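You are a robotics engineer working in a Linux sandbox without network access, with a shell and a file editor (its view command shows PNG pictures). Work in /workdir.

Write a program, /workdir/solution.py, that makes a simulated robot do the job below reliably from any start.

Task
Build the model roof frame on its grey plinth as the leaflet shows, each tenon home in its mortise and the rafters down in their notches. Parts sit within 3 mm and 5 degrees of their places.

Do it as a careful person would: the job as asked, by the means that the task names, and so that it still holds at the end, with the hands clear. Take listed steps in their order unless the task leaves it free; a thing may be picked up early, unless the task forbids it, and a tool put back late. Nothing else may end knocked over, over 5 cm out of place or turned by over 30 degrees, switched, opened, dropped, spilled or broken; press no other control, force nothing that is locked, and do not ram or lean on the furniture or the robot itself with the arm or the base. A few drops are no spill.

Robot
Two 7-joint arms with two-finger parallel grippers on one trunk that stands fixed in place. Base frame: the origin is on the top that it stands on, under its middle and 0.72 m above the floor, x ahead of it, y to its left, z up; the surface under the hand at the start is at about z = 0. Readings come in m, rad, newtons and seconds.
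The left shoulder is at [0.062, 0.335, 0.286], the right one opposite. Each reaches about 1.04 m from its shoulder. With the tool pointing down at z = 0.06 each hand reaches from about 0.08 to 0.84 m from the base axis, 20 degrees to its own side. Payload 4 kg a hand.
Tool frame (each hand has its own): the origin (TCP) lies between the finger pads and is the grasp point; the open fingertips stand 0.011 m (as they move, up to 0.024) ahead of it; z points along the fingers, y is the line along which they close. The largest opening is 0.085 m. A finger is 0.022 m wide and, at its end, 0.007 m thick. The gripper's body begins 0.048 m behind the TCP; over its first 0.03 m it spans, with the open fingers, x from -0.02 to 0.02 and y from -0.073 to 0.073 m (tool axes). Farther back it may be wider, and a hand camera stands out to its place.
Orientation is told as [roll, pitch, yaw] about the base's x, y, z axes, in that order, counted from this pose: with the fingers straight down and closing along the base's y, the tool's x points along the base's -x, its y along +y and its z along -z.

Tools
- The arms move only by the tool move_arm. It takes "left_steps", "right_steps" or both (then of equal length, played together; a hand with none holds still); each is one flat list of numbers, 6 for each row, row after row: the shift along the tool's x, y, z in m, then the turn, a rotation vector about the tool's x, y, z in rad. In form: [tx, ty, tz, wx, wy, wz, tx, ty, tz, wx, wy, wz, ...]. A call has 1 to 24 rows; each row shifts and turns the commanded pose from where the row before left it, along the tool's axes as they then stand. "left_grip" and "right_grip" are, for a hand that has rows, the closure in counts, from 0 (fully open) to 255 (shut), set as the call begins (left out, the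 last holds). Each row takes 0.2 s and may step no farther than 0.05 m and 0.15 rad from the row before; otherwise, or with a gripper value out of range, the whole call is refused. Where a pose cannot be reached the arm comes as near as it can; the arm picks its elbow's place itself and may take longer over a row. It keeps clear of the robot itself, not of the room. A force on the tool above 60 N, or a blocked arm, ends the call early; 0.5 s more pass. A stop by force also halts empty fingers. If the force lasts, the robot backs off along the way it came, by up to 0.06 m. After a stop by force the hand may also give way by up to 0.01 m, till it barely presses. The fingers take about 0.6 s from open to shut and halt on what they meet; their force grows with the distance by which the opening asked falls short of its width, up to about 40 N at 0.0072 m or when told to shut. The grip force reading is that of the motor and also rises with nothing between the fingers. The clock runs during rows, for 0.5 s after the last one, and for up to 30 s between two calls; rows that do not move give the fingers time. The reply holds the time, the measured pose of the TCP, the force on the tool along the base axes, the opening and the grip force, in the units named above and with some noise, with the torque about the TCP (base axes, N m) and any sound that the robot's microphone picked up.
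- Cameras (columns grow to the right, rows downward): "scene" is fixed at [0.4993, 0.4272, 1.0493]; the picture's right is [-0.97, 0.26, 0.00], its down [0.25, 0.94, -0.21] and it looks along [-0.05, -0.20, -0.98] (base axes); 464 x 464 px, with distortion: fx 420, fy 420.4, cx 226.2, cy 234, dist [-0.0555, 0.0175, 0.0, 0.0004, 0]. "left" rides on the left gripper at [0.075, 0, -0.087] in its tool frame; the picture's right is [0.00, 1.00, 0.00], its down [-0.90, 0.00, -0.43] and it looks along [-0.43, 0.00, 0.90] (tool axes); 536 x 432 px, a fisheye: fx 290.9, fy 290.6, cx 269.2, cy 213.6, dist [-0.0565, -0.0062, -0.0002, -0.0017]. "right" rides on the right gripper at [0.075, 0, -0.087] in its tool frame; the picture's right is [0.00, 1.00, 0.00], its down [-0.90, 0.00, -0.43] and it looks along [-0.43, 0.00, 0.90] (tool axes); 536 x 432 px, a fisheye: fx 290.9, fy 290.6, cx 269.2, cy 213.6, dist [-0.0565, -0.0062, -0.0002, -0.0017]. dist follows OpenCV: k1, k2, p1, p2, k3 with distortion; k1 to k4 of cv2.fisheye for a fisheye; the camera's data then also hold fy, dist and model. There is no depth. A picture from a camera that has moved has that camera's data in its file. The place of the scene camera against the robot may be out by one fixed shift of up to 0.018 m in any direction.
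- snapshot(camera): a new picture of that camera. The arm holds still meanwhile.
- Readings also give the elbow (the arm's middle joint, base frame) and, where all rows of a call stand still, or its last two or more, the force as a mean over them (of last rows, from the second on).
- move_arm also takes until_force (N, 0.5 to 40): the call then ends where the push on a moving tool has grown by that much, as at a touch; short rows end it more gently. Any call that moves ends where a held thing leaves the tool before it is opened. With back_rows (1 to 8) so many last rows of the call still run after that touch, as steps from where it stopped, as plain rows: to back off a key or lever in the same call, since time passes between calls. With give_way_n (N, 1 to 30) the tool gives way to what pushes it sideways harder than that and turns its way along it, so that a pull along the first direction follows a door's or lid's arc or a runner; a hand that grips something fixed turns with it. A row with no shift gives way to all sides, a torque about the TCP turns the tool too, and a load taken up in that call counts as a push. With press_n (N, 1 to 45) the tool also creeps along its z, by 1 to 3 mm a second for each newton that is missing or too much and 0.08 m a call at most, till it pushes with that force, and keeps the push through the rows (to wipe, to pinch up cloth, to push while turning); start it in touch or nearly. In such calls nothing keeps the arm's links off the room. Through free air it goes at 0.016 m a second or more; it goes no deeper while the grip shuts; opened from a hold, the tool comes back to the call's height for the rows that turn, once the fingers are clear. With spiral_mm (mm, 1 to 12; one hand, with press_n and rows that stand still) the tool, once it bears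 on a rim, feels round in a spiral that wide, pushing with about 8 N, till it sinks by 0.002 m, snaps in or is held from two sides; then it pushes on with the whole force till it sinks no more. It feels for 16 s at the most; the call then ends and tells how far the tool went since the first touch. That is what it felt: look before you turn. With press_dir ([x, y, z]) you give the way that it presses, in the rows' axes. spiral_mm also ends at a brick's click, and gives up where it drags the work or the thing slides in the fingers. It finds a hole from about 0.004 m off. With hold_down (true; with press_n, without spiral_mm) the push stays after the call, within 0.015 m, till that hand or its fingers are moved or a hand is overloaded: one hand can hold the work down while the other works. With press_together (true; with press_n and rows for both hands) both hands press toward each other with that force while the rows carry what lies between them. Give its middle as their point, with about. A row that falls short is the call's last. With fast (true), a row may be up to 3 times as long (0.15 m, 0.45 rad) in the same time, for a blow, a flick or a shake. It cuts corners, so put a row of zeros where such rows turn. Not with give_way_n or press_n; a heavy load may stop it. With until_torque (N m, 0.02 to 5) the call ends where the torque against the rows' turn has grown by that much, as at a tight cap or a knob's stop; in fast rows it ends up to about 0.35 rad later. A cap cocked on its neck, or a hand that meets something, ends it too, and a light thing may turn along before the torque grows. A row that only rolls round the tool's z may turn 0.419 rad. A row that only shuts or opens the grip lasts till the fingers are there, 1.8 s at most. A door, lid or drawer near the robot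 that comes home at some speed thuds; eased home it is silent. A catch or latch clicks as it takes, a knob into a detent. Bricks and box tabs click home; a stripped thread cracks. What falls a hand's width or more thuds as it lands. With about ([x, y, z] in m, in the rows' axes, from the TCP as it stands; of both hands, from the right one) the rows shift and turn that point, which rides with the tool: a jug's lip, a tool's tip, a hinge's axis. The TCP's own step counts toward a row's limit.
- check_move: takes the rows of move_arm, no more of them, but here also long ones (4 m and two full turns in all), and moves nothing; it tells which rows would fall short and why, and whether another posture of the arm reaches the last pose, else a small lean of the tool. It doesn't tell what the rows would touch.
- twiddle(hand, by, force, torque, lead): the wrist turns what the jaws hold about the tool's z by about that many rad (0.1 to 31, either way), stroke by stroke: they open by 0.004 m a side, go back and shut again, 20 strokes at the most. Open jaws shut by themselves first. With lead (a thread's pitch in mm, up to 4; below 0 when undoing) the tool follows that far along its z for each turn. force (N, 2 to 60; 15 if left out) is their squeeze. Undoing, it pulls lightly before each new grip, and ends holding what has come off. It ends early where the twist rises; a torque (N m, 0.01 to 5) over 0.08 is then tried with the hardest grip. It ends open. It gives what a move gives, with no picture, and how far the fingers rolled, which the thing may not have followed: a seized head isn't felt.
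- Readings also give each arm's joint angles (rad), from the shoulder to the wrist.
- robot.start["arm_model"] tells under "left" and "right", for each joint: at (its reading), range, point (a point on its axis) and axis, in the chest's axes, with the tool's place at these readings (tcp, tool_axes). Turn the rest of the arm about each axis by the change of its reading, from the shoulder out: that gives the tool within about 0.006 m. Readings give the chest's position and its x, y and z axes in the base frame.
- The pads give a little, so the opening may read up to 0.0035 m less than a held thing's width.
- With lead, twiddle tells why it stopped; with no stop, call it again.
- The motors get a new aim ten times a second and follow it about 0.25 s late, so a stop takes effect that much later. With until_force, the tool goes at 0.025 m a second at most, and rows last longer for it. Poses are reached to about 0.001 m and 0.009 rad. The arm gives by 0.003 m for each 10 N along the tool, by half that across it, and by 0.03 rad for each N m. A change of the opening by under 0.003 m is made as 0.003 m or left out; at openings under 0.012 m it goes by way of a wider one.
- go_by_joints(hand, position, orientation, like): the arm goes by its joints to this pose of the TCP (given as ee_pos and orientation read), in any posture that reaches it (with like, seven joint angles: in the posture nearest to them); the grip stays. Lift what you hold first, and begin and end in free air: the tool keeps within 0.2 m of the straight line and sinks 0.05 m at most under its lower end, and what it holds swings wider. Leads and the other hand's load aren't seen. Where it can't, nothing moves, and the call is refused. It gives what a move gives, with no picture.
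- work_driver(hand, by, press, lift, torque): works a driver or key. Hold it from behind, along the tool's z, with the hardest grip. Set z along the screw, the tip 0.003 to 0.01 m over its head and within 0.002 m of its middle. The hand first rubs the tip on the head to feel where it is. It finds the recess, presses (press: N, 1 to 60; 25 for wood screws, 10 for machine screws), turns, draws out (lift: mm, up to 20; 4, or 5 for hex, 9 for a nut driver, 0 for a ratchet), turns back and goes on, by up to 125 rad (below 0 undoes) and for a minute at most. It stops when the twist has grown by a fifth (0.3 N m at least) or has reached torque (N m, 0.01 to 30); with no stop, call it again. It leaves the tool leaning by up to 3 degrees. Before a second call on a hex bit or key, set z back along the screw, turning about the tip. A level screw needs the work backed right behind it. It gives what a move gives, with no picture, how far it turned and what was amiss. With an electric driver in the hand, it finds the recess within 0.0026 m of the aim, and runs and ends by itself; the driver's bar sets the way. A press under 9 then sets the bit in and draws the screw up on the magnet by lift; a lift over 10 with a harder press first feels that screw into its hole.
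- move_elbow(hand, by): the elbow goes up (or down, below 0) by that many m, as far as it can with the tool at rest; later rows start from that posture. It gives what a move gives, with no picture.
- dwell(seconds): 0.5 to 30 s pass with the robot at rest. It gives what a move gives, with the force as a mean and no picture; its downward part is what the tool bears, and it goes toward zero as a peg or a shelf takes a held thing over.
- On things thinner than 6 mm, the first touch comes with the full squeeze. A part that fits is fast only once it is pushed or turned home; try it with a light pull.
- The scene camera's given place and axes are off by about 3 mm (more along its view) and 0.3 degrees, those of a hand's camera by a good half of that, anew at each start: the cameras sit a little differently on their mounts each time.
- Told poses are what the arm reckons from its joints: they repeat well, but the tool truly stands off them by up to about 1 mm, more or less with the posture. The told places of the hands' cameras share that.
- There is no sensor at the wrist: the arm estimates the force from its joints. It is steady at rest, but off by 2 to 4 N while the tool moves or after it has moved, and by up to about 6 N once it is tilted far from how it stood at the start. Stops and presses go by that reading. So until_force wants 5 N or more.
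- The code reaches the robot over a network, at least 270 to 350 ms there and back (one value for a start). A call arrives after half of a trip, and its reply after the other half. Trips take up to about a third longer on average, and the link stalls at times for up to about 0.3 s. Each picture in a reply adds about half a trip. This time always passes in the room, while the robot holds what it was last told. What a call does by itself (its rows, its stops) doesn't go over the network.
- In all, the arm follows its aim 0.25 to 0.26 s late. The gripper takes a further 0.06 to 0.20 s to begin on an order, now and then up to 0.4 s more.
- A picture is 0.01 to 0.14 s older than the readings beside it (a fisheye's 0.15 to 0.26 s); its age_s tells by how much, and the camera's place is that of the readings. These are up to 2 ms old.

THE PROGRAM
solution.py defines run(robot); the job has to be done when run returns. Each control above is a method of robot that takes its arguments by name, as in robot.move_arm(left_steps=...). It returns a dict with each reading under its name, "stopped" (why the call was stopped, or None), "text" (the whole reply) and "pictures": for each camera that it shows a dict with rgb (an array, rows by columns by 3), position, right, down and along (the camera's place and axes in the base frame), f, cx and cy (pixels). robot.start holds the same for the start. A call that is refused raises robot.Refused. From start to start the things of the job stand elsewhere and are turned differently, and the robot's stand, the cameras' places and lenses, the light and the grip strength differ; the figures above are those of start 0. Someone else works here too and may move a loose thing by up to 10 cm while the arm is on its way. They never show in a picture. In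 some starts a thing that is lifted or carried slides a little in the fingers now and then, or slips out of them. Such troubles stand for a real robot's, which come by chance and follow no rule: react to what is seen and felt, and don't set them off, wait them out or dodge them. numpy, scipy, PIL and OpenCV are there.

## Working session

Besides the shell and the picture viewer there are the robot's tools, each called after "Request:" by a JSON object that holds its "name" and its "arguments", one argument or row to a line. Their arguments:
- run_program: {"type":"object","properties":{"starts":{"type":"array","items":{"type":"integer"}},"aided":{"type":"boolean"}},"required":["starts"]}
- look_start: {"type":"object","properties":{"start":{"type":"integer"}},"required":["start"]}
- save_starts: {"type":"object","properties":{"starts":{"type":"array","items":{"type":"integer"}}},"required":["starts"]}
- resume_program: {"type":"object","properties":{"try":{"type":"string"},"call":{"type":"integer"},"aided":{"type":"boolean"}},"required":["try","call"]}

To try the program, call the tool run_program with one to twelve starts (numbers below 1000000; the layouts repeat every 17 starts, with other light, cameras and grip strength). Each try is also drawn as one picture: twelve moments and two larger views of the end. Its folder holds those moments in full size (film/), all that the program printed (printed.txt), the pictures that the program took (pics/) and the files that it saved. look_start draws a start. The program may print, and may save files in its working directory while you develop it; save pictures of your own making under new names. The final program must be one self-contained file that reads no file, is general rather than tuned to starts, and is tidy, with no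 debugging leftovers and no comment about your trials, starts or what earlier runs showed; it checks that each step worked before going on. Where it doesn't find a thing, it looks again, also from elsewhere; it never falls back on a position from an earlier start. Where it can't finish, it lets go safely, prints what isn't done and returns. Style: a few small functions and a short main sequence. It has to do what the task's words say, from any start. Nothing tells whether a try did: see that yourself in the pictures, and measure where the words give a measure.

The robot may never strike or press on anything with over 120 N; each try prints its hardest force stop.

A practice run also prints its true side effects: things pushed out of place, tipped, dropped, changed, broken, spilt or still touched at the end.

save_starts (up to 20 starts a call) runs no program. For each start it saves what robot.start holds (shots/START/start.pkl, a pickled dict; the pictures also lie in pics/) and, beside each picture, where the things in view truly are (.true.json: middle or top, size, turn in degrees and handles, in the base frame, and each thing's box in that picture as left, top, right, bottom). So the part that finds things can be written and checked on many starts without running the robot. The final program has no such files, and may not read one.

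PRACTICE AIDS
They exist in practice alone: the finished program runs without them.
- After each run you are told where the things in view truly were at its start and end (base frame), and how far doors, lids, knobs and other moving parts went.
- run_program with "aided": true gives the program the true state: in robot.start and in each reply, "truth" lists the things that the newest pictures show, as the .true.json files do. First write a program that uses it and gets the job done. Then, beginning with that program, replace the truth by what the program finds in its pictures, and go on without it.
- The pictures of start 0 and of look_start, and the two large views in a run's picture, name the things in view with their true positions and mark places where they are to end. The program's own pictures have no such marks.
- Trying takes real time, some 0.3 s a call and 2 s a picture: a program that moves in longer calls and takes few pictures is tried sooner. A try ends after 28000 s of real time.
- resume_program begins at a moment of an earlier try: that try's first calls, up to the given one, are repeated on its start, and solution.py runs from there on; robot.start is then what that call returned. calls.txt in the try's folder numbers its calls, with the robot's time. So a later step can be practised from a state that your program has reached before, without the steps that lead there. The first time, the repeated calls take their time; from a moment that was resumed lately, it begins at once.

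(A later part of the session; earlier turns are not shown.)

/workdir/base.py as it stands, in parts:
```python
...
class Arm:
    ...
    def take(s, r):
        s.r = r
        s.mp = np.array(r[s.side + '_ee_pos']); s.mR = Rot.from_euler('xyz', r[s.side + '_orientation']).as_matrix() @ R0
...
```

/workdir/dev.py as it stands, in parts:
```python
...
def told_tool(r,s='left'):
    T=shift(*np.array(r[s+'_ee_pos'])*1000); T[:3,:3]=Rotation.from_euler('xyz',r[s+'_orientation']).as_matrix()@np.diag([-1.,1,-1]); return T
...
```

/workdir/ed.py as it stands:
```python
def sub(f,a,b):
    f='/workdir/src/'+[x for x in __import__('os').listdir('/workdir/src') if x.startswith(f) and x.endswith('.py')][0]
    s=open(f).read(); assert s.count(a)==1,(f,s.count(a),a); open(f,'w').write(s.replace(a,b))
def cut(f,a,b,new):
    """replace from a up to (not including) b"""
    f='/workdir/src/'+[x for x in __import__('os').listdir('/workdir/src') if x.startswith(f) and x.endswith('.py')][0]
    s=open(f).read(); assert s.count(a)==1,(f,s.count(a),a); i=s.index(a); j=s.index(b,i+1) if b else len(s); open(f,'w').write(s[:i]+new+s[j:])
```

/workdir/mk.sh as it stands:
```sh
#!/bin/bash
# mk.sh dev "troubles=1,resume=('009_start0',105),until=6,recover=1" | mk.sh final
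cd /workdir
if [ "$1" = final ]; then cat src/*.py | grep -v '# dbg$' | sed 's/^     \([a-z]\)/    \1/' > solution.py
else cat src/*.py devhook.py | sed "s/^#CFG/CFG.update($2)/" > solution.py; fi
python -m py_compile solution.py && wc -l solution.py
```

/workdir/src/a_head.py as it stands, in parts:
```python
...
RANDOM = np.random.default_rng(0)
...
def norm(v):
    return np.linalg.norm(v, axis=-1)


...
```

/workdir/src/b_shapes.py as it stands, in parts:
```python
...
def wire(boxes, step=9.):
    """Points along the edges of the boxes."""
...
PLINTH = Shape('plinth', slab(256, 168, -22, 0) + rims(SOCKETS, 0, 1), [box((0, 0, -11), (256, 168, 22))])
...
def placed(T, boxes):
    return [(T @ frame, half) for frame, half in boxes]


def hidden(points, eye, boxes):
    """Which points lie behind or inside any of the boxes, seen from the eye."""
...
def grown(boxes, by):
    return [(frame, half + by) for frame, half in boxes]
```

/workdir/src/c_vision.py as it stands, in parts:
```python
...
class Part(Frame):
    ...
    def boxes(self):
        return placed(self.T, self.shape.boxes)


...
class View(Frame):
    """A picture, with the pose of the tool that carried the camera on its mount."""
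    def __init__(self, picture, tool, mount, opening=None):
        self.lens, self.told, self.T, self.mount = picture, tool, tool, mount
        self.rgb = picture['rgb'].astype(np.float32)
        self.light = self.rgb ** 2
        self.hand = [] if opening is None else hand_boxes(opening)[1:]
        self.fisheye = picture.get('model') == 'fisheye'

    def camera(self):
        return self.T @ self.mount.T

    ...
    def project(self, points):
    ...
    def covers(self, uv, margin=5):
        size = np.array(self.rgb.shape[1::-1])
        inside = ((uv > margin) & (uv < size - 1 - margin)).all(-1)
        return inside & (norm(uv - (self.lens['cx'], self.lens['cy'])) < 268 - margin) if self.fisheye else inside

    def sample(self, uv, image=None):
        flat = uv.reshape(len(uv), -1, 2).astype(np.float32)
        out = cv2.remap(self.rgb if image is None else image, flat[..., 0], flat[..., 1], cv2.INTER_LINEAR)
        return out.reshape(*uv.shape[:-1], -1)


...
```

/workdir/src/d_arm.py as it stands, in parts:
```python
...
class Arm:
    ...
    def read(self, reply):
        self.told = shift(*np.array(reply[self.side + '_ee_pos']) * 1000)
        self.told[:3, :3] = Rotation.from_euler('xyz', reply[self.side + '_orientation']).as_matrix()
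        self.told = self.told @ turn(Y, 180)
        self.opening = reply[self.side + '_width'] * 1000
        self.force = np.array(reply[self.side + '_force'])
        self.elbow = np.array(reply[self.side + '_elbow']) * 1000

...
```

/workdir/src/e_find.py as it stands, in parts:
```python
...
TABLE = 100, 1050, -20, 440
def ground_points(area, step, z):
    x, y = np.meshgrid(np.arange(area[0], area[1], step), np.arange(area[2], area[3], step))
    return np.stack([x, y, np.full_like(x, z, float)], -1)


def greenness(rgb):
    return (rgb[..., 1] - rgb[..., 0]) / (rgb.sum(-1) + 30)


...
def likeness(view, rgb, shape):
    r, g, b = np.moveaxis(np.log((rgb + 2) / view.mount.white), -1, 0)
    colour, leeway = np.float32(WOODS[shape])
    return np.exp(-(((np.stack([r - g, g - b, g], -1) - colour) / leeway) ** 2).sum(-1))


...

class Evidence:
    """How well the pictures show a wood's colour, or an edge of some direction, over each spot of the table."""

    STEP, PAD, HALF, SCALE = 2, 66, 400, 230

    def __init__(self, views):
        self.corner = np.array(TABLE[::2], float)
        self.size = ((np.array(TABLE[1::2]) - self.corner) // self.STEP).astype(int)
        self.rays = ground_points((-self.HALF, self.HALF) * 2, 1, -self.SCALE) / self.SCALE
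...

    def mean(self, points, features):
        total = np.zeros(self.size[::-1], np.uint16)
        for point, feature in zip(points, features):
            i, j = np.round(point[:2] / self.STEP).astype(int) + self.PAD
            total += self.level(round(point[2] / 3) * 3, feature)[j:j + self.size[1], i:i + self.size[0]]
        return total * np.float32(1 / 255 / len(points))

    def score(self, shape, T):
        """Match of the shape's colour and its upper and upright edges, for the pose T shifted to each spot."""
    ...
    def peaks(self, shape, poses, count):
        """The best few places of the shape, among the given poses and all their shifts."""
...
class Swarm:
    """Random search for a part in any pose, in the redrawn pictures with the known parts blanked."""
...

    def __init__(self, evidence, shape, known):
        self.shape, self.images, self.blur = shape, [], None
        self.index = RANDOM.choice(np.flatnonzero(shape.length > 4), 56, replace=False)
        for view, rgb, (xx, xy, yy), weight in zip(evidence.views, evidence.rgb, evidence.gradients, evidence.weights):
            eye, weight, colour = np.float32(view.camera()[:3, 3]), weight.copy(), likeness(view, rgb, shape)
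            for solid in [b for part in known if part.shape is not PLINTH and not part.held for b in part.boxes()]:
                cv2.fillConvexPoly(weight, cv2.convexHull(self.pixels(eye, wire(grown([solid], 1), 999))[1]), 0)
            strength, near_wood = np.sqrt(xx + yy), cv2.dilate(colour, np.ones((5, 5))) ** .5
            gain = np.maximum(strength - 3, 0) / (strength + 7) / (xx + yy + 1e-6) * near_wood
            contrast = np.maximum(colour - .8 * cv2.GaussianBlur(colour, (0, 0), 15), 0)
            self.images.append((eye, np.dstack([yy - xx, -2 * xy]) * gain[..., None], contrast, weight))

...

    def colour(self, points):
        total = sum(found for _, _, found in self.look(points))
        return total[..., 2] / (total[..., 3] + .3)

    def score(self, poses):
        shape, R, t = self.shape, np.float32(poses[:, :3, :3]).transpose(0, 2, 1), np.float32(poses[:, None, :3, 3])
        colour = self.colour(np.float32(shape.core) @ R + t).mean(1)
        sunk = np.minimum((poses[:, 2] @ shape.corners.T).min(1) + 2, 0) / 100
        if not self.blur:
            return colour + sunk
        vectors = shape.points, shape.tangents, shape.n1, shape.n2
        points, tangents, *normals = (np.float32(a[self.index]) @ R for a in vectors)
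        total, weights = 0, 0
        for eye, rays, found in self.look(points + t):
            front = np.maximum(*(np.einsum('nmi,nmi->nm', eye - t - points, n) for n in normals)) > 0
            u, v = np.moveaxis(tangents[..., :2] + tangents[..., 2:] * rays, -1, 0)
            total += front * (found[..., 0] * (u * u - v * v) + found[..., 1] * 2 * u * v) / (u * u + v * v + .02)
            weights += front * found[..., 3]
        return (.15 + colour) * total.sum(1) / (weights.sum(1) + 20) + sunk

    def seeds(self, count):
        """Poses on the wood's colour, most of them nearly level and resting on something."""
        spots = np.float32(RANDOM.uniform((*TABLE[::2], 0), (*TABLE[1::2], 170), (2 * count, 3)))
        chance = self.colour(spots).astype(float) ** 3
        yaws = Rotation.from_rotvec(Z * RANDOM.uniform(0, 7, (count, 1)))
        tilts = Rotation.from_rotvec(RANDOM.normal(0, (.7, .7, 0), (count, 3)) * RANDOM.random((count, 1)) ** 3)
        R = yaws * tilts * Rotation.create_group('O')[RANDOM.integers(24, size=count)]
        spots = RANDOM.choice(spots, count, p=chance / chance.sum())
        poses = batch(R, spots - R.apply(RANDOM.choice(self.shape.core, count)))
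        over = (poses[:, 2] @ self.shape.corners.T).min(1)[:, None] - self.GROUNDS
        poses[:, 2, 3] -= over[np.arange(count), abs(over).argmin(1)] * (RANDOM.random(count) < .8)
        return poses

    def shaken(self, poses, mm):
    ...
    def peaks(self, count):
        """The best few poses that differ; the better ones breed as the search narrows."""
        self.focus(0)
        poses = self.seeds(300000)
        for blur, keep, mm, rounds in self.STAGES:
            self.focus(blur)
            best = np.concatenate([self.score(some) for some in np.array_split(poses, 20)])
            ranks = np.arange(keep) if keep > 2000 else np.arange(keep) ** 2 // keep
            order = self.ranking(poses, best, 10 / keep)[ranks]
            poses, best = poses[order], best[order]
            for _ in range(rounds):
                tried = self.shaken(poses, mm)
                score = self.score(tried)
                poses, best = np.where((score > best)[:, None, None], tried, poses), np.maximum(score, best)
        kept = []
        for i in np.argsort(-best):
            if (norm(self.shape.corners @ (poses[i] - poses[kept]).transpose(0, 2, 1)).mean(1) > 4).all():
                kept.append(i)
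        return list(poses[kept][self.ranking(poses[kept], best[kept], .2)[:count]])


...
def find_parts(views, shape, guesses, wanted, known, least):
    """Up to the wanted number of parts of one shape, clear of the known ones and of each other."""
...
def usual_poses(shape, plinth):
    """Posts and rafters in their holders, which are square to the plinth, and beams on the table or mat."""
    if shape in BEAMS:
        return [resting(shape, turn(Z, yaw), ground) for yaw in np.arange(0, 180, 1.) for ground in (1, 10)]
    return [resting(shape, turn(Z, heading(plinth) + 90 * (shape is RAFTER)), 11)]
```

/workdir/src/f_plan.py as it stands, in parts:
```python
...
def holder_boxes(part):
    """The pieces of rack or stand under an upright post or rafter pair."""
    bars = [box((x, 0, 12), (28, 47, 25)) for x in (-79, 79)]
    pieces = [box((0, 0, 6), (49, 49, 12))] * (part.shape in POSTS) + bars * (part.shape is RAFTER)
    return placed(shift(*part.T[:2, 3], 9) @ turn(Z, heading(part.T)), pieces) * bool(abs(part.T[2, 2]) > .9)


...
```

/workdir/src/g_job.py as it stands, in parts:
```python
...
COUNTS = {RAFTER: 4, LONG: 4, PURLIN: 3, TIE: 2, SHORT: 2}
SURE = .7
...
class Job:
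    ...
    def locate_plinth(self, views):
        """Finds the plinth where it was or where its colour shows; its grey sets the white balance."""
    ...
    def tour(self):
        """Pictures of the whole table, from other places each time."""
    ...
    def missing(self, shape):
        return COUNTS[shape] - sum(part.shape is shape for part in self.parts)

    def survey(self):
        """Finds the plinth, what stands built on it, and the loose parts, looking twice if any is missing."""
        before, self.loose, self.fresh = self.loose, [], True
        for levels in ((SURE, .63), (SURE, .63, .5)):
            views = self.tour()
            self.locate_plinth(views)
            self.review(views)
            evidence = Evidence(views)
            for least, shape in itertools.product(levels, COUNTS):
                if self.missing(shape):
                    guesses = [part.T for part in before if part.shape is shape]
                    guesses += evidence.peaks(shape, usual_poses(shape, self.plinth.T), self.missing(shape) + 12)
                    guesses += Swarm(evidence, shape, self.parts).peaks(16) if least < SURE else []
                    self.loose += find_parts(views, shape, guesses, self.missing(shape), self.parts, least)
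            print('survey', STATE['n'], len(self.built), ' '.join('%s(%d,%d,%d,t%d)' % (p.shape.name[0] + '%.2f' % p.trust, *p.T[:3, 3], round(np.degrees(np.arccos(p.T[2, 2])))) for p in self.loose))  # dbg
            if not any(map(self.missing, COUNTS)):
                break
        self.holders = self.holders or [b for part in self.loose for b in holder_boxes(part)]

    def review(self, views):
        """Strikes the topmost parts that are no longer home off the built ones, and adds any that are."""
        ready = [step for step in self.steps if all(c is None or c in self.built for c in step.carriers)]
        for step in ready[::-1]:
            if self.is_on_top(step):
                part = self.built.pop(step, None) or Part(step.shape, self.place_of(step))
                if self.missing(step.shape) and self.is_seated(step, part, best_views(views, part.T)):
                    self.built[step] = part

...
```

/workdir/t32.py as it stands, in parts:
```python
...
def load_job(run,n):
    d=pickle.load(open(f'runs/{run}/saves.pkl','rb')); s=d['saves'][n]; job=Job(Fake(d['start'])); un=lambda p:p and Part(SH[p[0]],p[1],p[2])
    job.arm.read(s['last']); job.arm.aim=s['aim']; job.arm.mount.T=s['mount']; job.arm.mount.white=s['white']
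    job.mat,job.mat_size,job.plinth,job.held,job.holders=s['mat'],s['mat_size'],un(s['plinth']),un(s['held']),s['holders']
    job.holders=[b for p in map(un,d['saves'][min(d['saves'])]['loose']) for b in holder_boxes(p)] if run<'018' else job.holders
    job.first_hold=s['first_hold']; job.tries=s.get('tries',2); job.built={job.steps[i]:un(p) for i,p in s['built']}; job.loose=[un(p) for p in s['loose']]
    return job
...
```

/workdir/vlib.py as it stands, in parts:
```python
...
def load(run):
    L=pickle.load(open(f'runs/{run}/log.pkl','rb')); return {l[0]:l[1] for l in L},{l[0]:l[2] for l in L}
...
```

View /workdir/runs/027_start115/film.png

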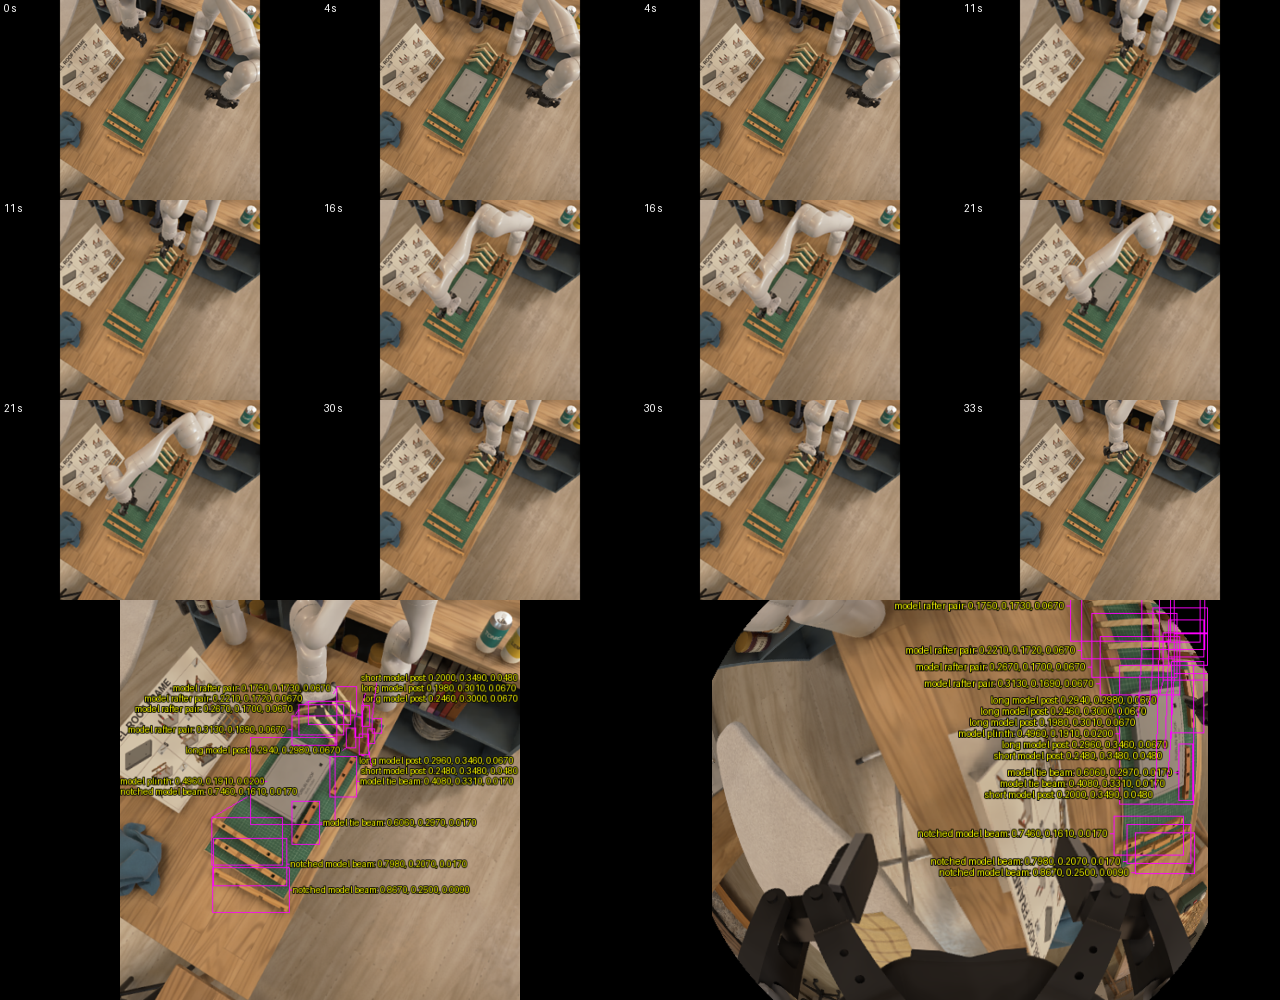

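```bash
cd /workdir; cat > e1.py <<'E'
from ed import *
sub('c','''        self.rgb = picture['rgb'].astype(np.float32)
        self.light = self.rgb ** 2
''','''        self.rgb = np.ascontiguousarray(picture['rgb'], np.uint8)
        self.light = np.float32(self.rgb) ** 2
''')
sub('c','''        return out.reshape(*uv.shape[:-1], -1)
''','''        return np.float32(out).reshape(*uv.shape[:-1], -1)
''')
cut('e','''class Evidence:''','''    def mean(self, points, features):''','''class TopView:
    """A picture redrawn as if it looked straight down, kept in small number types to spare memory."""

    HALF, SCALE = 400, 230
    RAYS = np.float32(ground_points((-HALF, HALF) * 2, 1, -SCALE)) / SCALE

    def __init__(self, view):
        self.view, self.eye = view, np.float32(view.camera()[:3, 3])
        self.rgb, self.weight, wood = map(np.vstack, zip(*map(self.strip, np.split(self.RAYS, 10))))
        wood = cv2.dilate(wood, np.ones((5, 5)))
        gx, gy = (cv2.Sobel(self.rgb, cv2.CV_32F, *order, scale=.125) for order in ((1, 0), (0, 1)))
        self.products = [np.float16(np.einsum('ijk,ijk->ij', a, b) * wood) for a, b in ((gx, gx), (gx, gy), (gy, gy))]

    def strip(self, rays):
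        """Colours and weights along some rays, and where they miss the mat."""
        view, coarse = self.view, self.eye + 400 * rays[4::8, 4::8]
        uv = view.project(self.eye + 400 * rays)
        rgb = view.sample(uv)
        hand = hidden(coarse.reshape(-1, 3), self.eye, grown(placed(view.T, view.hand), 2)).reshape(coarse.shape[:2])
        weight = (view.covers(uv) & ~hand.repeat(8, 0).repeat(8, 1)) / norm(rays) ** 3
        return np.uint8(rgb), np.uint8(255 * weight + .5), np.uint8(greenness(rgb / view.mount.white * 170) < 0)

    def pixels(self, points):
        rays = (points[..., :2] - self.eye[:2]) / np.maximum(self.eye[2] - points[..., 2:], 9)
        return rays, np.clip(self.HALF + .5 + self.SCALE * rays, 0, 2 * self.HALF - 1).astype(np.int32)

    def gradients(self):
        """The products xx, xy and yy of the colour gradients."""
        return [4 * np.float32(product) for product in self.products]

    def colour(self, shape):
        return np.vstack([likeness(self.view, np.float32(rgb), shape) for rgb in np.split(self.rgb, 10)])

    def edges(self, c, s):
        """How clearly edges run the way (c, s)."""
        xx, xy, yy = self.gradients()
        lengthwise = abs(c * c * xx + 2 * c * s * xy + s * s * yy)
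        clear = np.maximum(np.sqrt(abs(xx + yy - lengthwise)) - np.sqrt(lengthwise) - 3, 0)
        return cv2.dilate(clear / (clear + 10), np.ones((3, 3)))


class Evidence:
    """How well the pictures show a wood's colour, or an edge of some direction, over each spot of the table."""

    STEP, PAD = 2, 66

    def __init__(self, tops):
        self.corner = np.array(TABLE[::2], float)
        self.size = ((np.array(TABLE[1::2]) - self.corner) // self.STEP).astype(int)
        self.tops, self.recent, self.levels = tops, {}, {}

    def images(self, feature):
        """Each picture's match with a feature: a shape (its colour) or an edge's direction."""
        if feature not in self.recent:
            images = (top.colour(feature) for top in self.tops)
            if isinstance(feature, tuple):
                way = np.float32(feature[:2]) + (float(feature[2]) * TopView.RAYS[..., :2] if feature[2] else 0)
                way = np.moveaxis(way / (norm(way)[..., None] + 1e-9), -1, 0)
                images = (top.edges(*way) for top in self.tops)
            self.recent = dict(list(self.recent.items())[-2:])
            self.recent[feature] = [np.uint8(255 * image) for image in images]
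        return self.recent[feature]

    def level(self, z, feature):
        """The map of a feature at the height z."""
        if (z, feature) not in self.levels:
            total, weights = 0, 1e-7
            for top, match in zip(self.tops, self.images(feature)):
                k = top.SCALE / max(float(top.eye[2]) - z, 20)
                origin = (self.corner - self.PAD * self.STEP - top.eye[:2]) * k + top.HALF
                w, e = (cv2.warpAffine(image, np.c_[np.eye(2) * k * self.STEP, origin], self.size + 2 * self.PAD,
                                       flags=cv2.WARP_INVERSE_MAP | cv2.INTER_LINEAR) for image in (top.weight, match))
                total, weights = total + np.float32(w) * k * e, weights + np.float32(w) * k
            self.levels[z, feature] = np.uint8(total / weights)
        return self.levels[z, feature]

''')
sub('e','''        for point, feature in zip(points, features):
''','''        for point, feature in sorted(zip(points, features), key=lambda pair: hash(pair[1])):
''')
cut('e','''    def __init__(self, evidence, shape, known):''','''    def colour(self, points):''','''    def __init__(self, tops, shape, known):
        self.tops, self.shape, self.maps, self.blur = tops, shape, {}, None
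        self.blanks = [b for part in known if part.shape is not PLINTH and not part.held for b in part.boxes()]
        self.index = RANDOM.choice(np.flatnonzero(shape.length > 4), 56, replace=False)

    def layers(self, top):
        """A picture's maps of edge direction (two) and colour, all weighted, and of the weight."""
        (xx, xy, yy), colour, weight = top.gradients(), top.colour(self.shape), np.float32(top.weight) / 255
        for solid in grown(self.blanks, 1):
            cv2.fillConvexPoly(weight, cv2.convexHull(top.pixels(wire([solid], 999))[1]), 0)
        strength, near_wood = np.sqrt(xx + yy), cv2.dilate(colour, np.ones((5, 5))) ** .5
        gain = np.maximum(strength - 3, 0) / (strength + 7) / (xx + yy + 1e-6) * near_wood
        for edges in ((yy - xx) * gain, -2 * xy * gain):
            near, wide = (cv2.GaussianBlur(edges, (0, 0), s) for s in (.1 + .6 * self.blur, 2 + 2.5 * self.blur))
            yield (near - .8 * wide) * weight
        yield np.maximum(colour - .8 * cv2.GaussianBlur(colour, (0, 0), 15), 0) * weight
        yield weight

    def focus(self, blur):
        """Makes the maps anew; without a blur only the colour will count."""
        self.blur = blur
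        for top in self.tops:
            self.maps[top] = np.dstack([np.int16(1e4 * layer) for layer in self.layers(top)])

    def look(self, points):
        for top, image in self.maps.items():
            rays, ij = top.pixels(points)
            yield top.eye, rays, image.reshape(-1, 4).take(ij[..., 1] * len(image) + ij[..., 0], 0) * np.float32(1e-4)

''')
sub('e','''    def score(self, poses):
        shape, R, t''','''    def score(self, poses):
        if len(poses) > 1000:
            return np.concatenate([self.score(some) for some in np.array_split(poses, 2)])
        shape, R, t''')
sub('e','''    def seeds(self, count):
        """Poses on the wood's colour, most of them nearly level and resting on something."""
        spots = np.float32(RANDOM.uniform((*TABLE[::2], 0), (*TABLE[1::2], 170), (2 * count, 3)))
        chance = self.colour(spots).astype(float) ** 3
        yaws''','''    def spots(self, count):
        """Points over the table that have the wood's colour."""
        spots = np.float32(RANDOM.uniform((*TABLE[::2], 0), (*TABLE[1::2], 170), (2 * count, 3)))
        chance = np.concatenate([self.colour(some) for some in np.split(spots, 20)]).astype(float) ** 3
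        return RANDOM.choice(spots, count, p=chance / chance.sum())

    def seeds(self, spots):
        """Poses through the spots, most of them nearly level and resting on something."""
        count = len(spots)
        yaws''')
sub('e','''        spots = RANDOM.choice(spots, count, p=chance / chance.sum())
        poses = batch''','''        poses = batch''')
sub('e','''(RANDOM.random(count) < .8)
        return poses
''','''(RANDOM.random(count) < .8)
        return np.float32(poses)
''')
sub('e','''        self.focus(0)
        poses = self.seeds(300000)
''','''        self.focus(0)
        poses = np.concatenate([self.seeds(some) for some in np.split(self.spots(300000), 20)])
''')
sub('e','''            best = np.concatenate([self.score(some) for some in np.array_split(poses, 20)])
''','''            best = self.score(poses)
''')
cut('g','''    def survey(self):''','''    def review(self, views):''','''    def search(self, before, levels):
        """Tours the table and finds its parts, asking less of their match at each level while any is missing."""
        views = self.tour()
        self.locate_plinth(views)
        self.review(views)
        tops = [TopView(view) for view in views]
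        usual = usual_places(tops, self.plinth.T, {shape: self.missing(shape) for shape in COUNTS})
        for least, shape in itertools.product(levels, COUNTS):
            if self.missing(shape):
                guesses = [part.T for part in before if part.shape is shape] + usual[shape]
                guesses += Swarm(tops, shape, self.parts).peaks(16) if least < SURE else []
                self.loose += find_parts(views, shape, guesses, self.missing(shape), self.parts, least)
        print('survey', STATE['n'], len(self.built), ' '.join('%s(%d,%d,%d,t%d)' % (p.shape.name[0] + '%.2f' % p.trust, *p.T[:3, 3], round(np.degrees(np.arccos(p.T[2, 2])))) for p in self.loose))  # dbg

    def survey(self):
        """Finds the plinth, what stands built on it, and the loose parts, looking twice if any is missing."""
        before, self.loose, self.fresh = self.loose, [], True
        self.search(before, (SURE, .63))
        if any(map(self.missing, COUNTS)):
            self.search(before, (SURE, .63, .5))
        self.holders = self.holders or [b for part in self.loose for b in holder_boxes(part)]

''')
s=open('src/e_find.py').read()
open('src/e_find.py','w').write(s+'''def usual_places(tops, plinth, missing):
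    """For each shape with missing parts ({shape: count}), the usual poses that match the pictures best."""
    evidence = Evidence(tops)
    return {shape: evidence.peaks(shape, usual_poses(shape, plinth), n + 12) for shape, n in missing.items() if n}


''')
E
python e1.py
python - <<'E'
s=open('/workdir/t56.py').read()
a=s.index('E=Evidence(V)'); b=s.index("print([(p.shape.name[0]")
s=s[:a]+'''E=[TopView(v) for v in V]; mem('tops')
U=usual_places(E,job.plinth.T,COUNTS); mem('usual')
for shape in COUNTS: job.loose+=find_parts(V,shape,U[shape],job.missing(shape),job.parts,SURE)
mem('found')
'''+s[b:]
open('/workdir/t56.py','w').write(s)
E
python t56.py 025_start103; python -c "import numpy,cv2,scipy;print(numpy.__version__,cv2.__version__,scipy.__version__)"
```

```text
start rss 89 peak 110 cpu 0.6
views rss 135 peak 135 cpu 0.6
plinth rss 136 peak 136 cpu 0.9
tops rss 195 peak 195 cpu 1.8
usual rss 225 peak 258 cpu 10.4
found rss 225 peak 258 cpu 19.9
[('r', 379.7, 178.0, 67.1, 0.869), ('r', 333.6, 178.7, 67.0, 0.839), ('r', 240.9, 179.7, 66.6, 0.762), ('r', 288.0, 179.2, 67.2, 0.741), ('l', 358.6, 307.3, 67.4, 0.811), ('l', 262.2, 308.7, 67.1, 0.772), ('l', 359.1, 355.5, 67.5, 0.761), ('l', 310.3, 308.2, 67.0, 0.733), ('n', 767.9, 225.9, 17.1, 0.868), ('n', 864.4, 224.5, 17.0, 0.848), ('n', 816.2, 225.2, 17.1, 0.829), ('t', 472.1, 341.9, 16.8, 0.842), ('t', 932.1, 204.6, 8.8, 0.818), ('s', 262.7, 356.9, 47.8, 0.794)]
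swarm rss 225 peak 258 cpu 19.9
swarm peaks rss 271 peak 284 cpu 41.3
[[768.0, 226.0, 18.0], [816.0, 225.0, 18.0], [768.0, 226.0, 18.0], [817.0, 225.0, 18.0]]
swarm rss 227 peak 284 cpu 41.3
swarm peaks rss 271 peak 285 cpu 60.5
[[380.0, 178.0, 67.0], [380.0, 178.0, 67.0], [378.0, 178.0, 65.0], [287.0, 179.0, 67.0]]
swarm rss 227 peak 285 cpu 60.5
swarm peaks rss 271 peak 285 cpu 76.7
[[359.0, 356.0, 67.0], [359.0, 308.0, 67.0], [359.0, 356.0, 66.0], [259.0, 309.0, 68.0]]
2.3.5 4.12.0 1.16.1
```

```bash
cd /workdir; cat > t57.py <<'E'
from t32 import *
import warnings,re; warnings.filterwarnings('ignore')
run=sys.argv[1]; most=int(sys.argv[2]); d=pickle.load(open(f'runs/{run}/log.pkl','rb')); saves=pickle.load(open(f'runs/{run}/saves.pkl','rb'))['saves']
lines=[l for l in open(f'runs/{run}/debug.txt') if l.startswith('survey')][1:most]
for l in lines:
    n=int(l.split()[1]); job=load_job(run,max(k for k in saves if k<n)); E=[e for e in d['log'] if e['n']<=n][-8:]
    if E[-1]['read']['left_width']>.08: job.held=None
    job.tour=lambda:[View(e['pic'],told_tool(e['read']),job.arm.mount,e['read']['left_width']*1000) for e in E]
    before,job.loose=job.loose,[]
    import io,contextlib; buf=io.StringIO()
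    with contextlib.redirect_stdout(buf): job.search(before,(SURE,.63))
    new=[x for x in buf.getvalue().split('\n') if x.startswith('survey')][0]
    P=lambda s:[(k,float(t),np.array([int(x),int(y),int(z)]),int(a)) for k,t,x,y,z,a in re.findall(r'(\w)(\d\.\d\d)\((-?\d+),(-?\d+),(-?\d+),t(\d+)\)',s)]
    A,B=P(l),P(new); only=lambda A,B:[a for a in A if not any(a[0]==b[0] and norm(a[2]-b[2])<4 for b in B)]
    print(run,n,'built',l.split()[2],new.split()[2],'loose',len(A),len(B),'odd',[(a[0],a[3]) for a in A if a[3]>10],'old only',only(A,B),'new only',only(B,A),flush=True)
E
(timeout 570 python t57.py 025_start101 30 > /tmp/a.txt 2>&1 & (timeout 280 python t57.py 025_start100 30; timeout 280 python t57.py 025_start102 4) > /tmp/b.txt 2>&1; wait); cat /tmp/a.txt /tmp/b.txt
```

```text
025_start101 66 built 1 1 loose 14 14 odd [('l', 91)] old only [] new only []
025_start101 92 built 1 1 loose 14 14 odd [('l', 91)] old only [] new only []
025_start101 149 built 2 2 loose 13 13 odd [] old only [] new only []
025_start101 180 built 2 2 loose 13 13 odd [('l', 90)] old only [] new only []
025_start101 226 built 2 2 loose 13 13 odd [('l', 90)] old only [] new only []
025_start101 368 built 7 7 loose 8 8 odd [] old only [] new only []
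025_start101 443 built 8 8 loose 6 6 odd [] old only [] new only []
025_start101 468 built 8 8 loose 7 7 odd [('s', 88)] old only [] new only []
025_start101 572 built 11 11 loose 4 4 odd [] old only [] new only []
025_start101 680 built 15 15 loose 0 0 odd [] old only [] new only []
025_start100 67 built 1 1 loose 14 14 odd [] old only [] new only []
025_start100 264 built 9 9 loose 5 5 odd [] old only [] new only []
025_start100 290 built 9 9 loose 6 6 odd [('s', 89)] old only [] new only []
025_start100 374 built 11 11 loose 3 3 odd [] old only [] new only []
025_start100 391 built 11 11 loose 4 4 odd [('r', 63)] old only [('r', 0.64, array([700, 314, 147]), 63)] new only [('r', 0.8, array([488, 174, 157]), 0)]
025_start100 479 built 14 14 loose 0 0 odd [] old only [] new only []
025_start100 496 built 14 14 loose 0 0 odd [] old only [] new only []
025_start102 103 built 3 3 loose 12 12 odd [('l', 109)] old only [] new only []
025_start102 317 built 8 8 loose 6 6 odd [('s', 89)] old only [] new only []
025_start102 334 built 8 8 loose 7 6 odd [('s', 89)] old only [('r', 0.51, array([649, 207,  65]), 0)] new only []
```

```bash
cd /workdir; grep -v '^    \|elbow' runs/025_start100/debug.txt | tail -32 | cut -c1-170; ./mk.sh final; awk 'length>120' solution.py; cp solution.py keep_final2.py; cp -r src src_bak28; rm -f mem.log; nohup setsid bash -c 'for i in $(seq 1 1400); do free -m | awk "/Mem/{print \$3}"; sleep 5; done > /workdir/mem.log' >/dev/null 2>&1 &
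sleep 1
```

```text
  seated rafter pair 0.33 [-0.05  0.17 -0.54  0.43  0.25  0.28]
  seated rafter pair 0.74 [ 1.06 -0.3   0.84  0.29  0.3   0.06]
  seated rafter pair 0.81 [1.37 0.3  1.   0.04 0.25 0.19]
  seated rafter pair 0.82 [-0.86 -0.54  1.22  0.27 -0.49  0.06]
survey 643 14 
STEP 14 rafter pair call 643 clock 1542.5 real 2848
Trouble: no rafter pair that can be taken
STEP 14 rafter pair call 643 clock 1542.5 real 2848
  seated rafter pair 0.34 [ 0.52 -0.29  0.26 -0.22  0.   -0.23]
  seated rafter pair 0.87 [ 1.32  0.77  1.77 -0.1   0.43  0.06]
  seated rafter pair 0.88 [ 1.61  1.05  1.76 -0.27  0.37  0.26]
  seated rafter pair 0.83 [-1.21 -1.2   1.07  0.31 -0.27  0.  ]
survey 661 13 r0.80(514,172,157,t0)
  seated rafter pair 0.28 [-0.04 -0.23 -0.08 -0.51  0.75  0.3 ]
  seated rafter pair 0.91 [ 1.57  0.23  1.07 -0.    0.35 -0.01]
  seated rafter pair 0.90 [-1.4  -0.43  0.88  0.37 -0.43  0.2 ]
  seated rafter pair 0.85 [-1.04 -0.71  0.33  0.36 -0.42 -0.05]
survey 678 14 r0.80(514,172,157,t0)
STEP 14 rafter pair call 678 clock 1659.1 real 2998
  pick [514.  172.8 157.7] [-0.  -0.1 89.9] cost 0.0 [-0.  0. 63.] [ 0. -0.  0.] 12 5.5
  hover 0.95 [-0.61 -0.08  0.43 -0.26 -0.36 -0.11]
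  gripped 12.0 [ 0.45 -0.39 -0.79 -0.24 -0.27  0.31] [ 1.6 -0.2  0.4]
  destination [393.  175.7 150.5] [-0.   0.3 89.2] hold [ 0.3 -0.2 62.1] [0.  0.2 0.3]
  carriers ['0.87/157', '0.91/312', '0.90/259']
  mouths [-0.13 -0.61 -0.4  -0.94  0.35 -0.88]
  seated rafter pair 1.00 [-1.2  -0.73  1.28  0.15 -0.77  0.13]
  seated rafter pair 0.90 [-0.75 -1.27  0.44  0.66 -0.3   0.12]
  seated rafter pair 0.91 [ 1.09  0.61  0.62 -0.14  0.34  0.1 ]
  seated rafter pair 0.91 [-1.39 -0.9   0.61  0.03 -0.36  0.17]
  seated rafter pair 0.81 [-0.87 -1.06  0.07  0.17 -0.32  0.16]
survey 717 15 
The frame is built.
1581 solution.py
```

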